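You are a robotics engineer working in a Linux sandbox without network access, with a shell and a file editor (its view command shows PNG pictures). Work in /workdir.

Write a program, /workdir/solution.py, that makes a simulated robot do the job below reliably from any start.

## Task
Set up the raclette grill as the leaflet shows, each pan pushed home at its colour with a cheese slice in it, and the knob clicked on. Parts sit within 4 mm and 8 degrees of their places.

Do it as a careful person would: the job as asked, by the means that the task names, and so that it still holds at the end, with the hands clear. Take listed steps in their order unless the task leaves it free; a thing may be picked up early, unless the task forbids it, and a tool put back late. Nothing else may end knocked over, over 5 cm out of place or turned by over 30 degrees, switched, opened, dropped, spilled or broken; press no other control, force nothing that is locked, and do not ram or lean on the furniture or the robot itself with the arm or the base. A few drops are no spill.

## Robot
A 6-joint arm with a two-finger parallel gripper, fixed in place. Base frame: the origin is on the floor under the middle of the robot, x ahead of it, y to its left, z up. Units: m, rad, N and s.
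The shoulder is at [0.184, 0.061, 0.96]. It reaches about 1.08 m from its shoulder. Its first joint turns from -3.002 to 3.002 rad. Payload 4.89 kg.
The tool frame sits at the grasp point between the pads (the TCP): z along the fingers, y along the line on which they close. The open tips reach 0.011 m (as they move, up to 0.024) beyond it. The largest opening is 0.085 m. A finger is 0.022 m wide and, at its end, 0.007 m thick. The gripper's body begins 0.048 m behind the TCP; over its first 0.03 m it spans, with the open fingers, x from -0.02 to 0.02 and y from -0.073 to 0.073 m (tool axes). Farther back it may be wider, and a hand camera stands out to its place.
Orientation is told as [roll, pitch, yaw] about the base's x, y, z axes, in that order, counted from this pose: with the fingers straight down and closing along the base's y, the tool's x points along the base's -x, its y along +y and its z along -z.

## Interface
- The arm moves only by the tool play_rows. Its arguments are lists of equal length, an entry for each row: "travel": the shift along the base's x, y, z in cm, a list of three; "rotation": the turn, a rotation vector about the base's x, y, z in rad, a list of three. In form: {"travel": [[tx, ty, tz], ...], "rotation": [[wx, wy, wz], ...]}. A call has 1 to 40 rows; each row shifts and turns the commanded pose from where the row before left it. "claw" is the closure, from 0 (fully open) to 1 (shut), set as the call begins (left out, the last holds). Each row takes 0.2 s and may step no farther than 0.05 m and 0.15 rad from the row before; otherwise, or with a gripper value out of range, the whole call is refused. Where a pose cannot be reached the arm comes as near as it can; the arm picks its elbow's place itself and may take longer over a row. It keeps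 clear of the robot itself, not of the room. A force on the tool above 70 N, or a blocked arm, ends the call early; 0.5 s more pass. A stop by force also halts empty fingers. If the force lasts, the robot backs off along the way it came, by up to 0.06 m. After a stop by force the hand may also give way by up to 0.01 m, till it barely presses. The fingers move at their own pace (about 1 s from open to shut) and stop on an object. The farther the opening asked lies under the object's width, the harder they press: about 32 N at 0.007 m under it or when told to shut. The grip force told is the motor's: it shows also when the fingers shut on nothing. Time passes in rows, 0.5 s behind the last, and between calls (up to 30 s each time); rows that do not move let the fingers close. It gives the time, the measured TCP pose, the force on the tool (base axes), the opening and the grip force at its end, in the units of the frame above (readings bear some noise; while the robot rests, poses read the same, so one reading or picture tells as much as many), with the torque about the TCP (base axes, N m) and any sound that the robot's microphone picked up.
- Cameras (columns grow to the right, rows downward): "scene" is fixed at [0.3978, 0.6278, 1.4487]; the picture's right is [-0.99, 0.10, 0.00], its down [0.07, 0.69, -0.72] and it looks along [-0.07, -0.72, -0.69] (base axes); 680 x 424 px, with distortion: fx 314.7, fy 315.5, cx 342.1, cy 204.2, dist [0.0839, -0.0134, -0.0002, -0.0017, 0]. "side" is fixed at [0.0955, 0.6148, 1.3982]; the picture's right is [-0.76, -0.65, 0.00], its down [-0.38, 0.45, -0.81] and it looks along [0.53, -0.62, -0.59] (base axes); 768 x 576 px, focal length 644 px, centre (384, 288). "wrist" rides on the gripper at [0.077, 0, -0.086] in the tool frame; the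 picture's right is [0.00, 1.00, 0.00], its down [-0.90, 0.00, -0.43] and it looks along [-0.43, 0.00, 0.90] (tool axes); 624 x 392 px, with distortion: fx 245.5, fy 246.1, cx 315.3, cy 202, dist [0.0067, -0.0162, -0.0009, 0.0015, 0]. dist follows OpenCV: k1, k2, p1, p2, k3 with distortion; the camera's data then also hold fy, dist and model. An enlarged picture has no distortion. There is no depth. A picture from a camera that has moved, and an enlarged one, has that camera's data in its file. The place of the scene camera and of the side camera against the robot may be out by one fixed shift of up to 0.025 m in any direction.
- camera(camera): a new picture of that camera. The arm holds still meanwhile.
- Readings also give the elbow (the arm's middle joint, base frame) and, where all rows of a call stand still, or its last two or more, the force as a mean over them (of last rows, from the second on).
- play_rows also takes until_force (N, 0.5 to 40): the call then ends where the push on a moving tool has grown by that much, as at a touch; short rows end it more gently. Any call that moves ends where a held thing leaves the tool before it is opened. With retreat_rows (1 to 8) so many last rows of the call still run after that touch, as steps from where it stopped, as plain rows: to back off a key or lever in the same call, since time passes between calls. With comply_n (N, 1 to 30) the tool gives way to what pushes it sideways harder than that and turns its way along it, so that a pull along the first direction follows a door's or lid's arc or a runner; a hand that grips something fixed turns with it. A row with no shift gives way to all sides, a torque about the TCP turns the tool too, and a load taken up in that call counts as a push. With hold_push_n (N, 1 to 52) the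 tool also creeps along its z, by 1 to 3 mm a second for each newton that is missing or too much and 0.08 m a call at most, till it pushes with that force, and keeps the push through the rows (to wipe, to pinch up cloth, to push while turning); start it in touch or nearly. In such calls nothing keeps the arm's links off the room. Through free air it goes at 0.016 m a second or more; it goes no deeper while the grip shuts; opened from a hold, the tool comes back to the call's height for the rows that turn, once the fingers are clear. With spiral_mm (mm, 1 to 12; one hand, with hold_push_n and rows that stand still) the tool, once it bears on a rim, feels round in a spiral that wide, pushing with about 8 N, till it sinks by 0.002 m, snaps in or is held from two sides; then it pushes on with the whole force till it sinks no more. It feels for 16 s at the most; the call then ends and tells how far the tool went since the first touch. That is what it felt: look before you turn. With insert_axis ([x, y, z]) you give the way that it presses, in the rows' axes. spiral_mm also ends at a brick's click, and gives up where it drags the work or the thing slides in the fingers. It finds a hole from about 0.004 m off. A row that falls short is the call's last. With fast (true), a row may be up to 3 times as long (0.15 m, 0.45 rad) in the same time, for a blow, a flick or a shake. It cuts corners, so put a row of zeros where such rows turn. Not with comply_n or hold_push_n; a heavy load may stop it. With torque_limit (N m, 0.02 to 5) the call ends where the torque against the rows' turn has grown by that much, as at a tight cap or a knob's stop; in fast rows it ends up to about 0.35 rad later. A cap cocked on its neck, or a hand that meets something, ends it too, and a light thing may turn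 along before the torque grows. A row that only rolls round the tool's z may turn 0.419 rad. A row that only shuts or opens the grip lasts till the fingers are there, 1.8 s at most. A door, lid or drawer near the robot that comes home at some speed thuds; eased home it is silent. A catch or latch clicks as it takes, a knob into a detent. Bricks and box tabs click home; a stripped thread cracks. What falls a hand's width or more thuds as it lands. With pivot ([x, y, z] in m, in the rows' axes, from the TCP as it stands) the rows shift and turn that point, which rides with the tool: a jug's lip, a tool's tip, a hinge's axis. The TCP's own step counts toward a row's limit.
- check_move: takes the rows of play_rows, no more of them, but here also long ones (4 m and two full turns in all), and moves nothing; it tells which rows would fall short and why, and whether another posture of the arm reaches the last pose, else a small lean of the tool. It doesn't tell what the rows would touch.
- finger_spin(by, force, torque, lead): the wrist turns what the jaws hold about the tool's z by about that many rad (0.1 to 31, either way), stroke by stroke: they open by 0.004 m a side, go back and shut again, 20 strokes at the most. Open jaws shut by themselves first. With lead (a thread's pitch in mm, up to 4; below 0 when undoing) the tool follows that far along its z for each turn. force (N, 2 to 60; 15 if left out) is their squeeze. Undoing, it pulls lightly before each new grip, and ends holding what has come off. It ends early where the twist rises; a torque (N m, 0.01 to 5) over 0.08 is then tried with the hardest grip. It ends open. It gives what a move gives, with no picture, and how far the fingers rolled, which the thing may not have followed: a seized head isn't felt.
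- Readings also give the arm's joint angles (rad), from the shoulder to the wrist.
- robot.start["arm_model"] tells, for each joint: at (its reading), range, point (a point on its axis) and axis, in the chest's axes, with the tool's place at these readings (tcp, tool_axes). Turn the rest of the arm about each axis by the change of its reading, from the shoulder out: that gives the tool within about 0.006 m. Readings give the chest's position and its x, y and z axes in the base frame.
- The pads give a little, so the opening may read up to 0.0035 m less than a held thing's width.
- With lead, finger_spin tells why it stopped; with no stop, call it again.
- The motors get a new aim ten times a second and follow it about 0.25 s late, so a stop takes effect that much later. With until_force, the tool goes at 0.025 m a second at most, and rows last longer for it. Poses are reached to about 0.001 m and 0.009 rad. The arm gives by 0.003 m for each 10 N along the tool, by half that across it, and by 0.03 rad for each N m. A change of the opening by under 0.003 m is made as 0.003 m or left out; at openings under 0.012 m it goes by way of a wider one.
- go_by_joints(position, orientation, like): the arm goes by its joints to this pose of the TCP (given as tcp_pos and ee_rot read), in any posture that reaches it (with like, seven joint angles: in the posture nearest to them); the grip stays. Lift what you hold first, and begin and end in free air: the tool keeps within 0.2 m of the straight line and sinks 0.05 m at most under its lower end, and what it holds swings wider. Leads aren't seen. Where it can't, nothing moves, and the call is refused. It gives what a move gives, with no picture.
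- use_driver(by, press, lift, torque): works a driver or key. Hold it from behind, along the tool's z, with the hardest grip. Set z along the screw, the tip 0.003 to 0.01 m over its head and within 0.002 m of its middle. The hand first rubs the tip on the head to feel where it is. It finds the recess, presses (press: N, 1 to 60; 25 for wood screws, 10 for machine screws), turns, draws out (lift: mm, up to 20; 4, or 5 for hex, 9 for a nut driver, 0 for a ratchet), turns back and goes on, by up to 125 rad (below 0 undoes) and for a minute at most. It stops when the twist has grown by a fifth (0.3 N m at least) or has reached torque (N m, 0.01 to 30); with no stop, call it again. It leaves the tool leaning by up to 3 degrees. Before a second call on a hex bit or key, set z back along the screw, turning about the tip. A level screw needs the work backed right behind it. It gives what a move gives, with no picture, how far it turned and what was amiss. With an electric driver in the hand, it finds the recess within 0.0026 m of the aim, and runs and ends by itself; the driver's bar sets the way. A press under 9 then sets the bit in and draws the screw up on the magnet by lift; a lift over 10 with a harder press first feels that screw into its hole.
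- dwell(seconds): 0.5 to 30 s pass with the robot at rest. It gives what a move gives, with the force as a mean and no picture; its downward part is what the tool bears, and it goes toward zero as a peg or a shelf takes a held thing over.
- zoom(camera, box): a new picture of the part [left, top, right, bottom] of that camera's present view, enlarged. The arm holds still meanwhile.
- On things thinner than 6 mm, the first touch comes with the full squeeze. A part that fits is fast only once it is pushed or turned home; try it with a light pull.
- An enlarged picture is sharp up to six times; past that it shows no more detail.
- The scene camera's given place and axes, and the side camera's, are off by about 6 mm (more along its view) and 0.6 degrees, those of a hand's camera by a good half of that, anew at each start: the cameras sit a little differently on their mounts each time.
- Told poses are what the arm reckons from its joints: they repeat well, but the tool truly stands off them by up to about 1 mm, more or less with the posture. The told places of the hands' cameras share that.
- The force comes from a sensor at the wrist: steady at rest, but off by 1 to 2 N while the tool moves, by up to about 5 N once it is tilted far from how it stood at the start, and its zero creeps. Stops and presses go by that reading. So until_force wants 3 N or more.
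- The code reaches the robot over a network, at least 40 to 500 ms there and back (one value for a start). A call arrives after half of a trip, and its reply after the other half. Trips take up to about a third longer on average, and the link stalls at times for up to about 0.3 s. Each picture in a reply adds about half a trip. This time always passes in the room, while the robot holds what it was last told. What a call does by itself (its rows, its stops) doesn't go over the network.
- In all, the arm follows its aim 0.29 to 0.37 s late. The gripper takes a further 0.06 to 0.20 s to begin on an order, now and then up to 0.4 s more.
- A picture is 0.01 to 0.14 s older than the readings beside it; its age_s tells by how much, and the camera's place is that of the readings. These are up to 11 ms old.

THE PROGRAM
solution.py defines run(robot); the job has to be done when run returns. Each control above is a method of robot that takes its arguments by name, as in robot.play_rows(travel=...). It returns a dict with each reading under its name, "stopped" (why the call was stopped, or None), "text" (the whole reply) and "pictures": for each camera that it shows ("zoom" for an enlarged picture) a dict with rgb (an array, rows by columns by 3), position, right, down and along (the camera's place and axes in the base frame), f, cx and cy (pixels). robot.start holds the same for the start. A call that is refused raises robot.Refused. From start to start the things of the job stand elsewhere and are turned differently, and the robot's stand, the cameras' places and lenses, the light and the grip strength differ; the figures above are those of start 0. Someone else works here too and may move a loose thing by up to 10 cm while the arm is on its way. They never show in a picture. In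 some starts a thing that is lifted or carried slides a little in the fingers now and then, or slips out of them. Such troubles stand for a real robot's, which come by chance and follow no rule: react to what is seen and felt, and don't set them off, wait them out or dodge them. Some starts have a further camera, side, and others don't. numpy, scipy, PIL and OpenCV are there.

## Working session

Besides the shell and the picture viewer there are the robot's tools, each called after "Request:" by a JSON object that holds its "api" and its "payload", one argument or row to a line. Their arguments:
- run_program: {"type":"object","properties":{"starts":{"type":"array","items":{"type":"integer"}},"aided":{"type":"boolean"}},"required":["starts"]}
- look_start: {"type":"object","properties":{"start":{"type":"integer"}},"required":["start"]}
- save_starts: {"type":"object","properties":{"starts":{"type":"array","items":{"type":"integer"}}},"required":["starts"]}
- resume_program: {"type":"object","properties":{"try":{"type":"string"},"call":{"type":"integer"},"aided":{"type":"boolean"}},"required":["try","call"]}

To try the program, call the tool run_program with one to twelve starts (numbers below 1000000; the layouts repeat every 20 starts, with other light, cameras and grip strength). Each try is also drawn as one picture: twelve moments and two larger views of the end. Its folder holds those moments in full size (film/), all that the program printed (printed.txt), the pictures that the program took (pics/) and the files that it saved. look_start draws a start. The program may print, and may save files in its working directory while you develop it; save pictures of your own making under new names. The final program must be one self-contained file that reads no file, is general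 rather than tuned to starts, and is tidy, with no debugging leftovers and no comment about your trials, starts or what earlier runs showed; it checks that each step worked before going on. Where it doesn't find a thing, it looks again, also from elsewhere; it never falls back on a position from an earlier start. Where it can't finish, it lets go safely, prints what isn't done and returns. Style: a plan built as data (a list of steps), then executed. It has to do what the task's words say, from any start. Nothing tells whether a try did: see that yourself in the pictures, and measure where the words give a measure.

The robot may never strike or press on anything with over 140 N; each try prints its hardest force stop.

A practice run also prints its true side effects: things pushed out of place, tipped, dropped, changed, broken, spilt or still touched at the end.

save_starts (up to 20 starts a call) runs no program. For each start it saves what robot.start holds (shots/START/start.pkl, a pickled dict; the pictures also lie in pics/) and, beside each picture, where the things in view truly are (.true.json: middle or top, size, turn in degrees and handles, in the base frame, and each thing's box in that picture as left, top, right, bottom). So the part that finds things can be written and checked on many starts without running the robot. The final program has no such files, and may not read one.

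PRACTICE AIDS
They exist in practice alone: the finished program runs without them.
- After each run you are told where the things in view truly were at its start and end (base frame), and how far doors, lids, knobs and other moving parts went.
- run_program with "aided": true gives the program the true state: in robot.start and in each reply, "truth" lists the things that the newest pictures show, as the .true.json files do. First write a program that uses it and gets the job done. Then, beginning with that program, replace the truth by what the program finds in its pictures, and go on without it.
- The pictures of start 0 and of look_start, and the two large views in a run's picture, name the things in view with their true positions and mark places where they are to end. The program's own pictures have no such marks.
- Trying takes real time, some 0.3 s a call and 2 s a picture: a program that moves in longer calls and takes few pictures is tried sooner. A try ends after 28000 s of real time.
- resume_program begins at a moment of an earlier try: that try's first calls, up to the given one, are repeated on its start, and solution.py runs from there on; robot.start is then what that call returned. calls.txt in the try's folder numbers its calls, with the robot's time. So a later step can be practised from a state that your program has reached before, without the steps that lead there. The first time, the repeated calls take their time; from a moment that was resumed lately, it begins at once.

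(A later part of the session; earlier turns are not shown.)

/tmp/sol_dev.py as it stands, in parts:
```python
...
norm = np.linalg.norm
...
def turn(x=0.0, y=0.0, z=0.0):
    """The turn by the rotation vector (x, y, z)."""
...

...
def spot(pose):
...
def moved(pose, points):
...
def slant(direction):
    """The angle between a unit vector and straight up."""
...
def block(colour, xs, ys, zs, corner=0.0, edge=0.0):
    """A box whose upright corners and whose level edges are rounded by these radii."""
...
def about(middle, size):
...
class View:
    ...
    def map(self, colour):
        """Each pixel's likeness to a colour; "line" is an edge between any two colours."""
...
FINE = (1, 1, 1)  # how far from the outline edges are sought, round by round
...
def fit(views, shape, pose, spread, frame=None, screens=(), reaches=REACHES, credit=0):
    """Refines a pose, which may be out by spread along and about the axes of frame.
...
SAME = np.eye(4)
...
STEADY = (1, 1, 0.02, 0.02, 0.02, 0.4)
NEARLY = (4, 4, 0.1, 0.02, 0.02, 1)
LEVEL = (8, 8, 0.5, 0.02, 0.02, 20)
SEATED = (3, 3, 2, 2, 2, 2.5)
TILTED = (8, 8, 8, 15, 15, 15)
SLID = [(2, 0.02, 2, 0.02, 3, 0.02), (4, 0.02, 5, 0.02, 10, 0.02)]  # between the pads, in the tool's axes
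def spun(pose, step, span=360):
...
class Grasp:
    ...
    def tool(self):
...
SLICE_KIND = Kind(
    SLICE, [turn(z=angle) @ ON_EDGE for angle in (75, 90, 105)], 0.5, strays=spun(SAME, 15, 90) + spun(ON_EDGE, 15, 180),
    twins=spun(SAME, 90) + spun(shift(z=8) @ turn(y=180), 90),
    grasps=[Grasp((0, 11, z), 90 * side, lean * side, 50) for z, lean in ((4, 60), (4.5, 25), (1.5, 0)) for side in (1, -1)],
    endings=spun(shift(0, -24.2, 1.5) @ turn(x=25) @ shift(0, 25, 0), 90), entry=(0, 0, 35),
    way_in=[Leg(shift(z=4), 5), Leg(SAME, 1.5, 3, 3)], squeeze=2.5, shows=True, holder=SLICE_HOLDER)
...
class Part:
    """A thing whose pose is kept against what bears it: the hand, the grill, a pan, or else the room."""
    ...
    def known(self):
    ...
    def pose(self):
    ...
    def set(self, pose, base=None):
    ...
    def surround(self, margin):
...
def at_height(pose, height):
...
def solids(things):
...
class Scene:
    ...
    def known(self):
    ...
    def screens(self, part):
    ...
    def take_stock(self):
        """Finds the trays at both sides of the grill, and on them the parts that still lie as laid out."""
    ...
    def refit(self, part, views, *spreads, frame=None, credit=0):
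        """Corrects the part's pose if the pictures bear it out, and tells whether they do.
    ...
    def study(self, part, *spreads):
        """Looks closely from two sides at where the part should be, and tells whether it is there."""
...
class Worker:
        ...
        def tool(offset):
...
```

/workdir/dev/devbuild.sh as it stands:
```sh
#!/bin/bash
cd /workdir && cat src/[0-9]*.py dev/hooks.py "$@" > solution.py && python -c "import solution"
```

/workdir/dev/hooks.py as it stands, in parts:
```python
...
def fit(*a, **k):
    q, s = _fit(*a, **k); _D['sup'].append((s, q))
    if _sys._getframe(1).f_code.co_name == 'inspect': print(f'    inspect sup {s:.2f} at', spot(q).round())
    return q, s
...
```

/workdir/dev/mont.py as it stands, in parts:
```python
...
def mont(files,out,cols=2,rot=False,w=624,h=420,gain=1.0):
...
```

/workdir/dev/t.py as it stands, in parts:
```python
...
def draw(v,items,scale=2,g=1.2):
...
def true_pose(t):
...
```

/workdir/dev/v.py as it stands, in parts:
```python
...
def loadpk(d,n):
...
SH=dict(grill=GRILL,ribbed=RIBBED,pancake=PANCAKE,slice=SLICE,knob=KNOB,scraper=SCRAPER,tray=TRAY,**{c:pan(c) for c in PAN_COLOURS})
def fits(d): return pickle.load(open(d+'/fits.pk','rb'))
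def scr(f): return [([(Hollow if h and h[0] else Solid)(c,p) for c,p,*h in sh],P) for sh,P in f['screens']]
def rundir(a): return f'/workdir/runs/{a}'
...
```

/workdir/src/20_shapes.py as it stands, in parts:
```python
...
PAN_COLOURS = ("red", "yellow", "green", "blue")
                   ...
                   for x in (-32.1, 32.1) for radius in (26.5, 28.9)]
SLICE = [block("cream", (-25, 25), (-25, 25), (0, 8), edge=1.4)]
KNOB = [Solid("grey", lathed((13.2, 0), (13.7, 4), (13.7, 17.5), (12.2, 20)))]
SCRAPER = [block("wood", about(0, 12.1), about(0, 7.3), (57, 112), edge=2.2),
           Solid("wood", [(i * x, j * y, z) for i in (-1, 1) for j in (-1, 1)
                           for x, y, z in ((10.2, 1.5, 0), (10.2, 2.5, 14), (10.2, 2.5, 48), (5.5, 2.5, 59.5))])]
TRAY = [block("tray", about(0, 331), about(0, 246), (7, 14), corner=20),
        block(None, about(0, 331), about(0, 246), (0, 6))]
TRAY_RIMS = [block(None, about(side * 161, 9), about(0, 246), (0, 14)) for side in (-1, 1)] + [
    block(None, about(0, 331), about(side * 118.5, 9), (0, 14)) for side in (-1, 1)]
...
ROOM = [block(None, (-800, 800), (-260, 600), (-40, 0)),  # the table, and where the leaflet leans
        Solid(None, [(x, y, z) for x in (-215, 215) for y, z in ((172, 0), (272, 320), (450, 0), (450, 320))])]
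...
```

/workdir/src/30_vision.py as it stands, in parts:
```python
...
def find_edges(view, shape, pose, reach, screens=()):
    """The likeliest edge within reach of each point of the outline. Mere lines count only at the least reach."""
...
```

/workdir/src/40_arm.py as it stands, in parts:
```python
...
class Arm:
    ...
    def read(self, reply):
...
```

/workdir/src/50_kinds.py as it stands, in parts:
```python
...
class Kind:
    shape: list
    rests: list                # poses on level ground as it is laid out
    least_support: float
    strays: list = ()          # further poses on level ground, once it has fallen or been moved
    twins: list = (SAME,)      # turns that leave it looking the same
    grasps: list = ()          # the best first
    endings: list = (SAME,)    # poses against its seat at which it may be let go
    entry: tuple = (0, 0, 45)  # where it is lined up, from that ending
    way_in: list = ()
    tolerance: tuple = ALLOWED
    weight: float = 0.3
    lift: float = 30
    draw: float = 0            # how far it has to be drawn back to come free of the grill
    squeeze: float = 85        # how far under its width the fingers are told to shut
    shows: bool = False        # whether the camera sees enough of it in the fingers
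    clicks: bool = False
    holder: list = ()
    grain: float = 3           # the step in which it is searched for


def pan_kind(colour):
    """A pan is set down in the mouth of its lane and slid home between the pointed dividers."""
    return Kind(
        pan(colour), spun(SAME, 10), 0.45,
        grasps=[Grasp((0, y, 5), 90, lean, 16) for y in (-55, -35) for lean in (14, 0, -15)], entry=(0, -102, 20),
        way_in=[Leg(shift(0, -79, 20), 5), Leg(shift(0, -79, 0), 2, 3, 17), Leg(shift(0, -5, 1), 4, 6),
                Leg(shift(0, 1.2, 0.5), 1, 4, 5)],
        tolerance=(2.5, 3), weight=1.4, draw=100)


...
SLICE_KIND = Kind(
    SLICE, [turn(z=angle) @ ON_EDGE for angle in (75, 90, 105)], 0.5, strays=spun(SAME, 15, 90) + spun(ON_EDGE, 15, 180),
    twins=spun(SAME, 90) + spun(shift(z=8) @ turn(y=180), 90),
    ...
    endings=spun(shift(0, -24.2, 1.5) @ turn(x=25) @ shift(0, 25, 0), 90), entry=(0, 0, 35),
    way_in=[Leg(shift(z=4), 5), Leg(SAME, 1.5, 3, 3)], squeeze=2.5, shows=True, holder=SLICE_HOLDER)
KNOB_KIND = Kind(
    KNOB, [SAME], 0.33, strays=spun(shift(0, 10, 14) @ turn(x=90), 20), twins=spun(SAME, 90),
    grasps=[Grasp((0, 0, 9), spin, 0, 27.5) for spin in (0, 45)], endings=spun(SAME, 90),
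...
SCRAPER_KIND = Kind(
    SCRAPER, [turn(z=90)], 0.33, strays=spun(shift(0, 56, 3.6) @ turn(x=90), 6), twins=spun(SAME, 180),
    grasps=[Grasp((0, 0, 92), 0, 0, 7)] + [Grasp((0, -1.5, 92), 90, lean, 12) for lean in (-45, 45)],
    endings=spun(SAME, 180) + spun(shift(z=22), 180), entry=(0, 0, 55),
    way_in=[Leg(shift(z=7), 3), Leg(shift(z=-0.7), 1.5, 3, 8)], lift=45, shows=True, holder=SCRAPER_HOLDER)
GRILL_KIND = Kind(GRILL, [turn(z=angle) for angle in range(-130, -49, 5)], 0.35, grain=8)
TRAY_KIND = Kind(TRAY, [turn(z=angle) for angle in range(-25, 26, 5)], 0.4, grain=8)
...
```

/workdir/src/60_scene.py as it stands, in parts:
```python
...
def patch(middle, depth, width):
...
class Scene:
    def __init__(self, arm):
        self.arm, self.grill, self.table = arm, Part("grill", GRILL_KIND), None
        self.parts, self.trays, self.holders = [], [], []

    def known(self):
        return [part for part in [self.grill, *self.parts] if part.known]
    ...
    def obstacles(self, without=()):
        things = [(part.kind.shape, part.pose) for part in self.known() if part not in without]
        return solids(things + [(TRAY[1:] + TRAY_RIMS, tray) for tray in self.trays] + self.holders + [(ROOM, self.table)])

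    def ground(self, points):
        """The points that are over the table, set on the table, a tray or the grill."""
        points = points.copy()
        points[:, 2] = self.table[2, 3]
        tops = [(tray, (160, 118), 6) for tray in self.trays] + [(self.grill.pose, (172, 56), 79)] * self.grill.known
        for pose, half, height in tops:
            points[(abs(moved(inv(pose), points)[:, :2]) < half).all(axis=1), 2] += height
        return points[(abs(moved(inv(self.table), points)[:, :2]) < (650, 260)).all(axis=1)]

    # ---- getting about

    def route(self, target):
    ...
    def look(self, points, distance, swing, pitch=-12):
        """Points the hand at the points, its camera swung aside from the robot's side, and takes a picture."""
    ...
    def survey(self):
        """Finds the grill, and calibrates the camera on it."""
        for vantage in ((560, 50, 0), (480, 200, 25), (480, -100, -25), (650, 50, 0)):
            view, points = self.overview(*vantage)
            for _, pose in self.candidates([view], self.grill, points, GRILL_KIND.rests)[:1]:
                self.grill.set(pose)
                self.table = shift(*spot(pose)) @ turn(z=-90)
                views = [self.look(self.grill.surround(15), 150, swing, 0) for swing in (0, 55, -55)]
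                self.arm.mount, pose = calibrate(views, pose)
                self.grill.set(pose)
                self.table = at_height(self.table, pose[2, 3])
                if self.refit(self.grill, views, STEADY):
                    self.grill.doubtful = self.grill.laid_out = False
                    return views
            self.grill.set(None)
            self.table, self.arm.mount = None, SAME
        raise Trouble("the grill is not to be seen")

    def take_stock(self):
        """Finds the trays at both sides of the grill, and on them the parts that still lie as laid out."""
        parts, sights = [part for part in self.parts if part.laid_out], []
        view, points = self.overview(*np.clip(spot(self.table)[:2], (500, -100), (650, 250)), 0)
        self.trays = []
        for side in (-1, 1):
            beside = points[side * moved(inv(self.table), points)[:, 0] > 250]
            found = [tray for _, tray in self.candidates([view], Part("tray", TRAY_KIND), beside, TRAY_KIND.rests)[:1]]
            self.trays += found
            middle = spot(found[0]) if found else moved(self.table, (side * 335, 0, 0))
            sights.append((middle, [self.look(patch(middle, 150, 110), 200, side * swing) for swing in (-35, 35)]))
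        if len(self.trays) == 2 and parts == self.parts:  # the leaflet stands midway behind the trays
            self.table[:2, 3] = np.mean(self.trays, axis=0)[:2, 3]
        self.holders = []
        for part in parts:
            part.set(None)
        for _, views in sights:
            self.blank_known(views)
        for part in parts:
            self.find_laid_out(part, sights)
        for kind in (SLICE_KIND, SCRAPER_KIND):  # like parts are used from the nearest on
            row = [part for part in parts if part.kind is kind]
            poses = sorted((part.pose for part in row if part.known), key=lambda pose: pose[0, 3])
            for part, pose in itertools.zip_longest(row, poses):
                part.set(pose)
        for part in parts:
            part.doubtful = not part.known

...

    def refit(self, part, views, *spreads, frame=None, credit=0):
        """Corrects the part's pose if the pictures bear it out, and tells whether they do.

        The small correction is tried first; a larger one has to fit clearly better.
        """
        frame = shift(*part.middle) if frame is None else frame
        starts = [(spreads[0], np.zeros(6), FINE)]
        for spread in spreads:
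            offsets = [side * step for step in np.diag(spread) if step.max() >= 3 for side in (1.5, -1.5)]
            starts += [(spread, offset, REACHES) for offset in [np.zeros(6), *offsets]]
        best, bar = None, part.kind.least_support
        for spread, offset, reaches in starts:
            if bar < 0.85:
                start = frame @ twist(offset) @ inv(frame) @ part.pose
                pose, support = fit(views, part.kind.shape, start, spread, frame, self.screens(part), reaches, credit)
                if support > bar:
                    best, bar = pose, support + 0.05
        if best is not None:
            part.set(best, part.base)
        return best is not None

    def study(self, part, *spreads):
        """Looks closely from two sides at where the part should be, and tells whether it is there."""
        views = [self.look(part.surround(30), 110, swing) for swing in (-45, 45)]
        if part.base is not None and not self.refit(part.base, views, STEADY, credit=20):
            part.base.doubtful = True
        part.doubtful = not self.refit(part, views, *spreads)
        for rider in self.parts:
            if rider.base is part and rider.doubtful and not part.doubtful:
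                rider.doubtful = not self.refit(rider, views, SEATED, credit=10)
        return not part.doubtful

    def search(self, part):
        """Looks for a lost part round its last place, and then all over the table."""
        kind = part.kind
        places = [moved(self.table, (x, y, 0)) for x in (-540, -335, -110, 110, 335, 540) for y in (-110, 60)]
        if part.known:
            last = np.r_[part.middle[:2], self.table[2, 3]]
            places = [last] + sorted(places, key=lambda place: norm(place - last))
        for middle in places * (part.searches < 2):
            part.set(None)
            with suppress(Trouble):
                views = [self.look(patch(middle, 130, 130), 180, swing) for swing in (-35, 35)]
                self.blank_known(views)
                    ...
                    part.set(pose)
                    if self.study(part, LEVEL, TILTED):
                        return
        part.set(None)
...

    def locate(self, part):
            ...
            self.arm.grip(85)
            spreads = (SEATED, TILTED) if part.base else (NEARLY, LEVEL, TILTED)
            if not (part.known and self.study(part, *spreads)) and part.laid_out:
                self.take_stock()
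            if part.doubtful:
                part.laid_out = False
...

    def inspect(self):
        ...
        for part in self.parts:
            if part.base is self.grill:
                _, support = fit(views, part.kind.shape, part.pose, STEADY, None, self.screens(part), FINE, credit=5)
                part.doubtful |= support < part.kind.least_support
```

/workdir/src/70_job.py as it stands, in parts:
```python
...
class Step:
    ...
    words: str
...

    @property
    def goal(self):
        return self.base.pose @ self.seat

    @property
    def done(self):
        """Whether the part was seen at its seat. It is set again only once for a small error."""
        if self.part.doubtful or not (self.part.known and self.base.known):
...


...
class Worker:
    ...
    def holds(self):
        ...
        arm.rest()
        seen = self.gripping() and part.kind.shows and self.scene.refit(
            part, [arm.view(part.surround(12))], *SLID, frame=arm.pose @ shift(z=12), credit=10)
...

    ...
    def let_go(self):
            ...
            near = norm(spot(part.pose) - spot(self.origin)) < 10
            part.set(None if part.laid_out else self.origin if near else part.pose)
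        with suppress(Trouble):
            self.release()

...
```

```bash
cd /workdir; python - <<'E'
import re
p='src/60_scene.py'; s=open(p).read()
old='''                views = [self.look(self.grill.surround(15), 150, swing, 0) for swing in (0, 55, -55)]
'''
new='''                views = [self.look(self.grill.surround(15), 220, swing, 0) for swing in (0, 60, -60)]
                views += [self.look(patch(moved(pose, (end * 155, 0, 40)), 70, 45), 130, end * swing, pitch)
                          for end in (-1, 1) for swing, pitch in ((70, -20), (0, 15), (-70, -20))]
'''
assert old in s; open(p,'w').write(s.replace(old,new))
E
ls runs; cat > /tmp/rb.py <<'E'
"""refit benchmark: positives and negatives with the present palette"""
from v import *
from multiprocessing import Pool
def one(r):
    d=rundir(r); F=fits(d); out=[]
    for f in F:
        if f['who'] in ('find_laid_out','survey'): continue
        V=[loadpk(d,n) for n in f['v']]; sh=SH[f['name']]
        T=[true_pose(t) for v in V for t in (v.truth or []) if f['name'] in t['name']]
        q,s=fit(V,sh,f['pose'],np.array(f['spreads'][0]),f['frame'],scr(f),FINE,f['credit'])
        pts=np.vstack([x.points for x in sh]); mid=(pts.min(0)+pts.max(0))/2
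        C=[1000*np.array(t['centre']) for v in V for t in (v.truth or []) if f['name'] in t['name']]
        e=min([norm(moved(q,mid)-c) for c in C],default=999)
        n=sum(len(find_edges(v,sh,q,1,[v.hand,*scr(f)]).gap) for v in V)
        out.append((r,f['who'],f['name'],f['v'],f['sup'],s,e,n))
    return out
if __name__=='__main__':
    R=sorted(x.split('/')[-1] for a in sys.argv[1:] for x in glob.glob(f'/workdir/runs/{a}*'))
    with Pool(2) as P: A=sum(P.map(one,R),[])
    pickle.dump(A,open('/tmp/rb.pk','wb'))
    K={}
    for r,who,nm,v,s0,s,e,n in A: K.setdefault((nm if nm not in PAN_COLOURS else 'pan',who),[]).append((s,e,r,v,n))
    for k in sorted(K):
        pos=sorted(x for x in K[k] if x[1]<4.5); neg=sorted((x for x in K[k] if x[1]>=4.5),reverse=True)
        print(k,len(pos),'min',[(round(x[0],2),x[2][4:],x[3][0]) for x in pos[:3]],'med',round(np.median([x[0] for x in pos]),2) if pos else None,'| neg',len(neg),[(round(x[0],2),round(x[1]),x[2][4:],x[3][0]) for x in neg[:3]])
E
cd dev; export OMP_NUM_THREADS=1; time PYTHONPATH=$PYTHONPATH:/workdir/dev python /tmp/rb.py 018_start4 018_start7 018_start8 018_start9 018_start11 2>&1 | sed 's/np.float64//g'
```

```text
002_start0
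003_start0
004_start0
005_start1
006_start1
007_start12
007_start3
007_start4
007_start7
008_start10
008_start15
008_start18
008_start5
009_start0
010_start0
011_start0
012_start1
012_start2
012_start3
012_start4
012_start5
012_start6
013_start0
014_start0
015_start0
016_start0
017_start0
017_start6
018_start1
018_start11
018_start4
018_start7
018_start8
018_start9
019_start20
019_start21
019_start33
019_start34
019_start36
019_start37
019_start39
019_start42
019_start43
019_start45
019_start46
019_start55
('grill', 'inspect') 4 min [((0.61), 'start11', 95), ((0.7), 'start4', 104), ((0.7), 'start8', 152)] med 0.7 | neg 0 []
('grill', 'put') 55 min [((0.73), 'start11', 68), ((0.73), 'start7', 67), ((0.78), 'start8', 129)] med 0.8 | neg 1 [((0.29), 65, 'start9', 166)]
('grill', 'search') 1 min [((0.81), 'start9', 17)] med 0.81 | neg 1 [((0.33), 56, 'start9', 170)]
('grill', 'study') 94 min [((0.61), 'start11', 61), ((0.63), 'start11', 49), ((0.63), 'start11', 65)] med 0.81 | neg 3 [((0.39), 52, 'start9', 172), ((0.22), 79, 'start9', 15), ((0.21), 59, 'start9', 168)]
('knob', 'fetch') 7 min [((0.49), 'start11', 67), ((0.56), 'start9', 86), ((0.57), 'start9', 85)] med 0.6 | neg 0 []
('knob', 'study') 5 min [((0.57), 'start7', 68), ((0.62), 'start8', 130), ((0.65), 'start11', 69)] med 0.65 | neg 1 [((0.01), 71, 'start4', 72)]
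('pan', 'fetch') 18 min [((0.61), 'start8', 116), ((0.77), 'start11', 51), ((0.77), 'start9', 72)] med 0.86 | neg 0 []
('pan', 'put') 20 min [((0.73), 'start11', 13), ((0.75), 'start8', 12), ((0.78), 'start9', 67)] med 0.85 | neg 0 []
('pan', 'search') 0 min [] med None | neg 5 [((0.19), 30, 'start8', 43), ((0.18), 66, 'start8', 81), ((0.17), 66, 'start8', 47)]
('pan', 'study') 38 min [((0.58), 'start9', 13), ((0.59), 'start7', 30), ((0.59), 'start11', 53)] med 0.68 | neg 0 []
('pancake', 'fetch') 6 min [((0.64), 'start11', 63), ((0.72), 'start4', 67), ((0.73), 'start9', 81)] med 0.74 | neg 0 []
('pancake', 'study') 6 min [((0.51), 'start11', 61), ((0.52), 'start11', 65), ((0.65), 'start9', 83)] med 0.65 | neg 0 []
('ribbed', 'fetch') 7 min [((0.59), 'start7', 58), ((0.65), 'start8', 120), ((0.67), 'start7', 54)] med 0.69 | neg 0 []
('ribbed', 'study') 6 min [((0.55), 'start8', 122), ((0.6), 'start7', 60), ((0.61), 'start7', 56)] med 0.61 | neg 0 []
('scraper', 'fetch') 22 min [((0.5), 'start11', 71), ((0.52), 'start11', 90), ((0.57), 'start9', 145)] med 0.62 | neg 0 []
('scraper', 'holds') 22 min [((0.55), 'start11', 86), ((0.59), 'start9', 146), ((0.6), 'start11', 72)] med 0.72 | neg 1 [((0.48), 10, 'start11', 79)]
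('scraper', 'search') 0 min [] med None | neg 7 [((0.35), 141, 'start9', 154), ((0.27), 142, 'start9', 160), ((0.21), 69, 'start9', 131)]
('scraper', 'study') 20 min [((0.48), 'start11', 88), ((0.5), 'start7', 78), ((0.51), 'start11', 93)] med 0.67 | neg 3 [((0.26), 135, 'start9', 162), ((0.14), 56, 'start9', 158), ((0.07), 95, 'start9', 156)]
('slice', 'fetch') 20 min [((0.72), 'start9', 48), ((0.74), 'start9', 65), ((0.75), 'start9', 31)] med 0.87 | neg 2 [((0.53), 7, 'start11', 10), ((0.52), 7, 'start11', 11)]
('slice', 'holds') 7 min [((0.73), 'start11', 12), ((0.8), 'start7', 11), ((0.82), 'start7', 33)] med 0.85 | neg 15 [((0.91), 6, 'start8', 22), ((0.9), 7, 'start9', 32), ((0.9), 7, 'start9', 66)]
('slice', 'search') 0 min [] med None | neg 1 [((0.52), 8, 'start4', 15)]
('slice', 'study') 38 min [((0.57), 'start9', 74), ((0.58), 'start11', 25), ((0.59), 'start7', 35)] med 0.76 | neg 1 [((0.12), 83, 'start4', 13)]
real	0m35.192s
user	0m56.879s
sys	0m0.685s
```

```bash
cd /workdir/dev; export OMP_NUM_THREADS=1; cat > /tmp/a.py <<'E'
from v import *
ims=[]
for r in ['018_start8','018_start9','018_start7','018_start11']:
    d=rundir(r)
    for f in [f for f in fits(d) if f['who']=='holds' and f['name']=='slice'][:2]:
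        v=loadpk(d,f['v'][0]); T=min([t for t in v.truth if 'slice' in t['name']],key=lambda t:norm(1000*np.array(t['centre'])-spot(v.tool)))
        R=v.tool[:3,:3]; c=1000*np.array(T['centre'])
        print(r,f['v'],'op',round(v.opening,1),'prior-true',(moved(f['prior'],(0,0,4))-c)@R,'fit-true',(moved(f['pose'],(0,0,4))-c)@R,'tilt prior/fit/true',round(slant(f['prior'][:3,2]),1),round(slant(f['pose'][:3,2]),1),T['tilt'],T['size'])
        im=draw(v,[(SLICE,f['prior'],(0,255,0)),(SLICE,f['pose'],(0,0,255))],1); ims.append(im)
mont(ims[:6],'/workdir/v/a.png',3,w=624,h=392)
E
PYTHONPATH=$PYTHONPATH:/workdir/dev python /tmp/a.py
```

```text
018_start8 [11] op 47.6 prior-true [-0.99  0.27 -0.1 ] fit-true [-3.98  0.27  4.27] tilt prior/fit/true 24.9 19.2 25 [0.05, 0.05, 0.008]
018_start8 [22] op 47.6 prior-true [ 0.58 -0.28  0.16] fit-true [-2.88 -0.28  5.17] tilt prior/fit/true 25.1 17.7 25 [0.05, 0.05, 0.008]
018_start9 [11] op 47.6 prior-true [ 0.17 -0.17  0.93] fit-true [-3.17 -0.17  5.61] tilt prior/fit/true 24.9 18.1 25 [0.05, 0.05, 0.008]
018_start9 [32] op 47.6 prior-true [ 0.73 -0.65  0.73] fit-true [-2.9  -0.65  5.77] tilt prior/fit/true 25.3 18.4 25 [0.05, 0.05, 0.008]
018_start7 [11] op 47.6 prior-true [ 1.19 -0.19 -0.84] fit-true [-1.33 -0.19  2.73] tilt prior/fit/true 25.2 20.8 25 [0.05, 0.05, 0.008]
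018_start7 [22] op 47.6 prior-true [ 0.52 -0.3  -1.43] fit-true [-2.07 -0.29  2.46] tilt prior/fit/true 25.1 23.6 27 [0.05, 0.05, 0.008]
018_start11 [12] op 47.6 prior-true [ 6.9  -0.71 -3.9 ] fit-true [-1.77 -0.71  2.16] tilt prior/fit/true 25.4 26.5 29 [0.05, 0.05, 0.008]
018_start11 [23] op 47.6 prior-true [ 0.73 -0.48 -0.35] fit-true [-2.37 -0.48  3.57] tilt prior/fit/true 25.4 19.9 26 [0.05, 0.05, 0.008]
```

View /workdir/v/a.png

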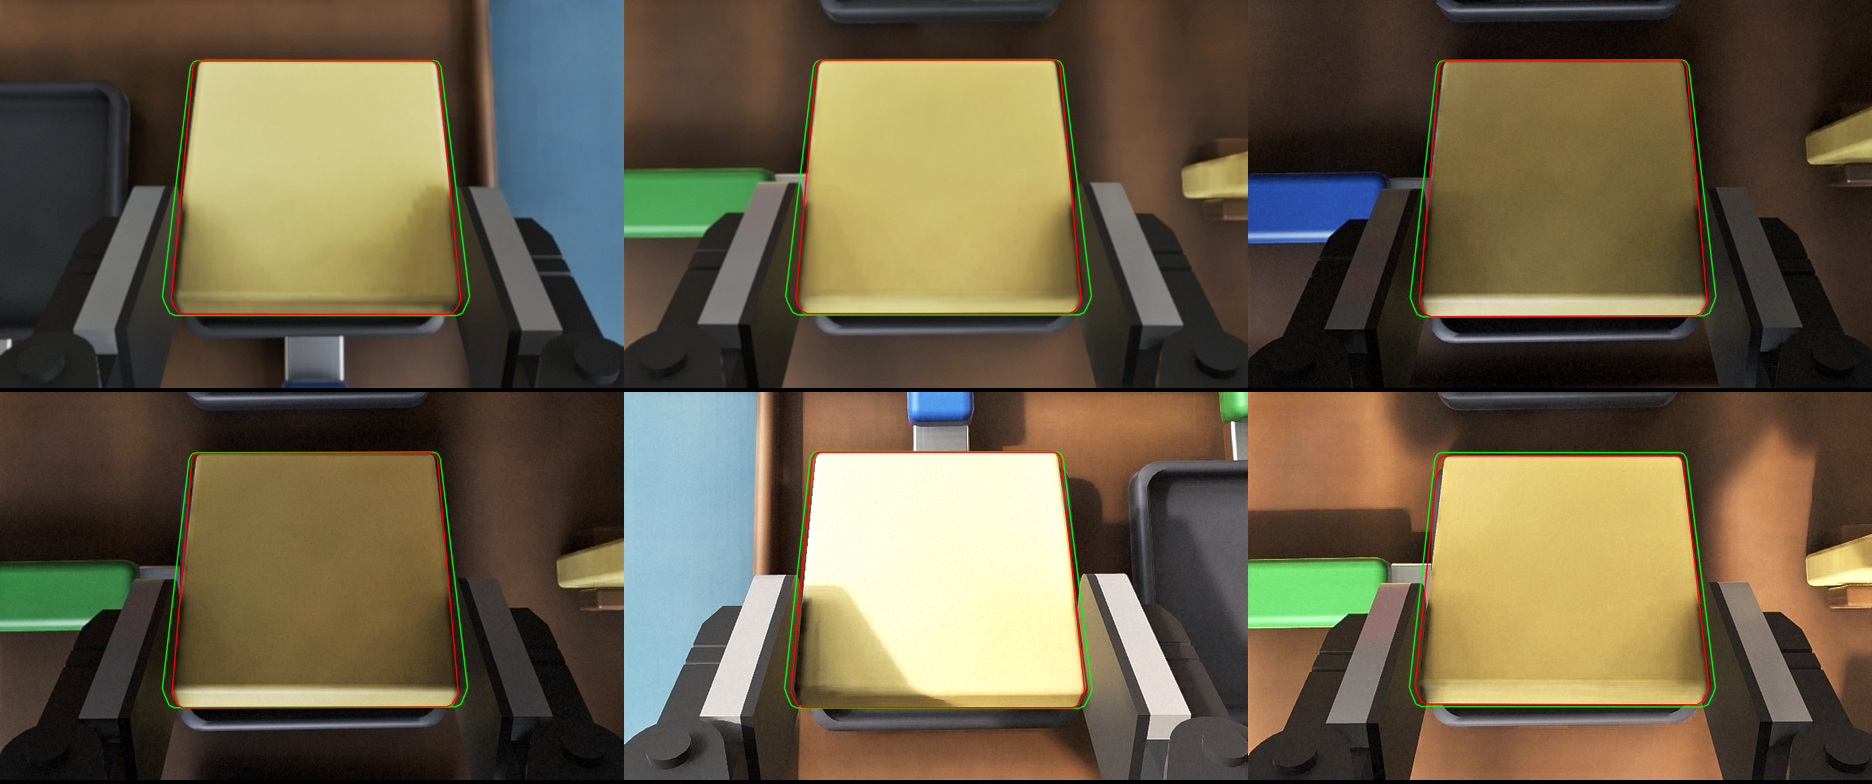

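```bash
cd /workdir/dev; export OMP_NUM_THREADS=1; cat > /tmp/a.py <<'E'
from v import *
class A: pass
for w in (47.0,47.5,48):
  SQ=[block("cream", about(0,w), (-25, 25), (0, 8), edge=1.4)]; print('w',w)
  for r in ['018_start4','018_start8','018_start9','018_start7','018_start11']:
    d=rundir(r); o=[]
    for f in [f for f in fits(d) if f['who']=='holds' and f['name']=='slice']:
        v=loadpk(d,f['v'][0]); T=min([t for t in v.truth if 'slice' in t['name']],key=lambda t:norm(1000*np.array(t['centre'])-spot(v.tool)))
        R=v.tool[:3,:3]; c=1000*np.array(T['centre'])
        sc=Scene(A()); sc.screens=lambda p: scr(f); k=copy.copy(SLICE_KIND); k.shape=SQ; p=Part('s',k); p.set(f['prior'])
        ok=sc.refit(p,[v],*SLID,frame=f['frame'],credit=10); s=fit([v],SQ,p.pose,np.array(SLID[0]),f['frame'],scr(f),(),10)[1]
        e=(p.middle-c)@R; o.append(f"{s:.2f} {e[0]:4.1f} {e[2]:4.1f} {slant(p.pose[:3,2])-T['tilt']:4.1f}")
    print(r[4:],' | '.join(o))
E
PYTHONPATH=$PYTHONPATH:/workdir/dev python /tmp/a.py
```

```text
w 47.0
start4 0.10  0.6 -81.9 -24.2 | 0.10  0.6 -81.9 -24.2 | 0.93  0.4 -1.5 -0.6 | 0.88  0.1 -0.7  0.5 | 0.89 -0.7  0.2 -0.6 | 0.90  1.8 -2.1  0.6
start8 0.89 -0.7 -0.4  0.6 | 0.94  1.3 -0.6  1.2 | 0.92  0.3 -0.2  0.6 | 0.94 -0.6  0.7 -1.1
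start9 0.92  0.9 -0.2  0.8 | 0.93  1.3 -0.2  1.3 | 0.93  0.8 -0.6  0.7 | 0.92  0.8 -0.5  1.3
start7 0.82  1.9 -1.8  1.4 | 0.88  0.3 -1.0  0.4 | 0.86  0.1 -0.9 -0.8 | 0.93  0.6 -1.9  0.2
start11 0.81  1.7 -2.4  2.4 | 0.90  1.2 -1.3  0.7 | 0.91  0.1 -0.1  0.2 | 0.91 -0.2 -0.5 -0.5
w 47.5
start4 0.09  0.6 -81.9 -24.2 | 0.09  0.6 -81.9 -24.2 | 0.93  0.0 -0.8  0.2 | 0.90 -0.3 -0.2 -0.2 | 0.88 -1.1  0.8 -1.2 | 0.91  1.3 -1.5  0.0
start8 0.90 -1.0  0.0  0.1 | 0.94  0.7  0.2  0.3 | 0.93 -0.1  0.4 -0.0 | 0.93 -1.0  1.4 -1.8
start9 0.92  0.4  0.5  0.1 | 0.93  0.8  0.5  0.5 | 0.93  0.3  0.1 -0.0 | 0.93  0.3  0.3  0.5
start7 0.84  1.6 -1.4  1.1 | 0.90  0.0 -0.7  0.1 | 0.87 -0.3 -0.3 -1.3 | 0.93  0.4 -1.5 -0.2
start11 0.82  1.3 -1.9  1.9 | 0.91  0.8 -0.7 -0.0 | 0.90 -0.4  0.6 -0.6 | 0.90 -0.6  0.1 -1.2
w 48
start4 0.09  0.6 -81.9 -24.2 | 0.09  0.6 -81.9 -24.2 | 0.93 -0.4 -0.1  1.0 | 0.90 -0.2 -0.3 -0.1 | 0.83 -1.2  0.9 -1.4 | 0.92  0.9 -0.8 -0.6
start8 0.89 -1.1  0.2 -0.1 | 0.94  0.2  1.0 -0.6 | 0.93 -0.3  0.7 -0.5 | 0.89 -1.1  1.6 -2.1
start9 0.92 -0.1  1.3 -0.7 | 0.93  0.3  1.3 -0.3 | 0.93 -0.3  1.0 -0.9 | 0.93 -0.3  1.1 -0.4
start7 0.85  1.2 -0.8  0.5 | 0.90  0.3 -1.0  0.5 | 0.89 -0.4 -0.2 -1.4 | 0.92 -0.0 -0.9 -0.8
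start11 0.80  1.2 -1.8  1.9 | 0.91  0.3 -0.1 -0.7 | 0.89 -0.9  1.2 -1.3 | 0.88 -0.9  0.5 -1.6
```

```bash
cd /workdir; cat > dev/ed.py <<'E'
"""ed(old, new): replace once, in whichever source file holds it"""
import glob
def ed(old, new, files=None):
    hits=[p for p in (files or sorted(glob.glob('/workdir/src/*.py'))) if old in open(p).read()]
    assert len(hits)==1 and open(hits[0]).read().count(old)==1, (hits, old[:80])
    s=open(hits[0]).read(); open(hits[0],'w').write(s.replace(old,new))
E
cd dev; python - <<'E'
from ed import ed
ed('''SLICE = [block("cream", (-25, 25), (-25, 25), (0, 8), edge=1.4)]
''','''SLICE = [block("cream", (-25, 25), (-25, 25), (0, 8), edge=1.4)]
PINCHED_SLICE = [block("cream", about(0, 47.5), (-25, 25), (0, 8), edge=1.4)]
''')
ed('''    shows: bool = False        # whether the camera sees enough of it in the fingers
''','''    in_hand: list = ()         # its shape in the fingers, if the camera sees enough of it there
''')
ed('squeeze=2.5, shows=True,','squeeze=2.5, in_hand=PINCHED_SLICE,')
ed('lift=45, shows=True,','lift=45, in_hand=SCRAPER,')
ed('part.kind.shows and','part.kind.in_hand and')
ed('spun(SAME, 10), 0.45,','spun(SAME, 10), 0.48,')
ed('(75, 90, 105)], 0.5,','(75, 90, 105)], 0.48,')
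ed('KNOB, [SAME], 0.33,','KNOB, [SAME], 0.38,')
ed('SCRAPER, [turn(z=90)], 0.33,','SCRAPER, [turn(z=90)], 0.38,')
ed('range(-130, -49, 5)], 0.35,','range(-130, -49, 5)], 0.45,')
ed('''    @property
    def middle(self):
''','''    @property
    def shape(self):
        return isinstance(self.base, Arm) and self.kind.in_hand or self.kind.shape

    @property
    def middle(self):
''')
ed('pose, support = fit(views, part.kind.shape, start,','pose, support = fit(views, part.shape, start,')
ed('''        self.parts, self.trays, self.holders = [], [], []
''','''        self.parts, self.trays, self.holders = [], [], []
        self.ghosts = {}  # each lost part's last place, which is kept clear of until the part is found
''')
ed('''        things = [(part.kind.shape, part.pose) for part in self.known() if part not in without]
        return solids(things + [(TRAY[1:] + TRAY_RIMS, tray) for tray in self.trays] + self.holders + [(ROOM, self.table)])
''','''        things = [(part.kind.shape, part.pose) for part in self.known() if part not in without]
        trays = [(TRAY[1:] + TRAY_RIMS, tray) for tray in self.trays]
        return solids([*things, *self.ghosts.values(), *trays, *self.holders, (ROOM, self.table)])

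    def lose(self, part):
        if part.known:
            self.ghosts.setdefault(part, (part.kind.shape, part.pose))
        part.set(None)
        part.doubtful = True

    def confirm(self, part):
        self.ghosts.pop(part, None)
        part.doubtful = False
''')
ed('''                if self.refit(self.grill, views, STEADY):
                    self.grill.doubtful = self.grill.laid_out = False
''','''                if all(self.shows(self.grill, [view]) for view in views):
                    self.grill.doubtful = self.grill.laid_out = False
''')
ed('''        for part in parts:
            part.set(None)
        for _, views in sights:
''','''        for part in parts:
            self.lose(part)
        for _, views in sights:
''')
ed('''        for part in parts:
            part.doubtful = not part.known
''','''        for part in parts:
            if part.known:
                self.confirm(part)
''')
ed('''    def refit(self, part, views, *spreads, frame=None, credit=0):
''','''    def shows(self, part, views):
        """Whether the pictures show the part right where it is thought to be."""
        _, support = fit(views, part.shape, part.pose, STEADY, None, self.screens(part), FINE, credit=5)
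        return support > part.kind.least_support

    def refit(self, part, views, *spreads, frame=None, credit=0):
''')
ed('''    def study(self, part, *spreads):
        """Looks closely from two sides at where the part should be, and tells whether it is there."""
        views = [self.look(part.surround(30), 110, swing) for swing in (-45, 45)]
''','''    def study(self, part, spreads, swings=(-45, 45)):
        """Looks closely from two sides at where the part should be, and tells whether it is there."""
        views = [self.look(part.surround(30), 110, swing) for swing in swings]
''')
ed('''        part.doubtful = not self.refit(part, views, *spreads)
        for rider in self.parts:
            if rider.base is part and rider.doubtful and not part.doubtful:
                rider.doubtful = not self.refit(rider, views, SEATED, credit=10)
        return not part.doubtful
''','''        if not self.refit(part, views, *spreads):
            return False
        self.confirm(part)
        for rider in self.parts:
            if rider.base is part and rider.doubtful:
                rider.doubtful = not self.refit(rider, views, NEARLY, SEATED, credit=10)
        return True
''')
ed('''        for middle in places * (part.searches < 2):
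            part.set(None)
''','''        for middle in places * (part.searches < 2):
            self.lose(part)
''')
ed('if self.study(part, LEVEL, TILTED):','if self.study(part, (LEVEL, TILTED)):')
ed('''        part.set(None)
        part.searches += 1
''','''        self.lose(part)
        part.searches += 1
''')
ed('''            spreads = (SEATED, TILTED) if part.base else (NEARLY, LEVEL, TILTED)
            if not (part.known and self.study(part, *spreads)) and part.laid_out:
                self.take_stock()
''','''            spreads = (NEARLY, SEATED if part.base else LEVEL, TILTED)
            seen = part.known and any(self.study(part, spreads, swings) for swings in ((-45, 45), (80, 10)))
            if not seen and part.laid_out:
                self.take_stock()
''')
ed('''            if part.base is self.grill:
                _, support = fit(views, part.kind.shape, part.pose, STEADY, None, self.screens(part), FINE, credit=5)
                part.doubtful |= support < part.kind.least_support
''','''            part.doubtful |= part.base is self.grill and not self.shows(part, views)
''')
ed('''            part.set(None if part.laid_out else self.origin if near else part.pose)
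''','''            part.set(self.origin if near else part.pose)
            if part.laid_out:  # its tray may have come along, so the trays are gone over anew
                self.scene.lose(part)
''')
ed("co_name == 'inspect': print(f'    inspect sup","co_name == 'shows': print(f'    shows sup",['/workdir/dev/hooks.py'])
E
cd ..; dev/devbuild.sh; grep -n "def let_go" -A24 src/70_job.py | tail -12
```

```text
199-            near = norm(spot(part.pose) - spot(self.origin)) < 10
200-            part.set(self.origin if near else part.pose)
201-            if part.laid_out:  # its tray may have come along, so the trays are gone over anew
202-                self.scene.lose(part)
203-        with suppress(Trouble):
204-            self.release()
205-
206-    def attempt(self, step):
207-        """One try at a step: makes sure of where things are, moves the part if need be, and checks it."""
208-        scene, part = self.scene, step.part
209-        step.tries += 1
210-        step.base.doubtful |= step.look_first
```

```bash
cd /workdir/dev; python - <<'E'
from ed import ed
ed('''        if part.known:
            last = np.r_[part.middle[:2], self.table[2, 3]]
            places = [last] + sorted(places, key=lambda place: norm(place - last))
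        for middle in places * (part.searches < 2):
            self.lose(part)
''','''        self.lose(part)
        if part in self.ghosts:
            last = spot(at_height(self.ghosts[part][1], self.table[2, 3]))
            places = [last] + sorted(places, key=lambda place: norm(place - last))
        for middle in places * (part.searches < 2):
''')
ed('''                    if self.study(part, (LEVEL, TILTED)):
                        return
        self.lose(part)
''','''                    if self.study(part, (LEVEL, TILTED)):
                        return
            self.lose(part)
''')
E
cd ..; dev/devbuild.sh
```

```text
(no output)
```

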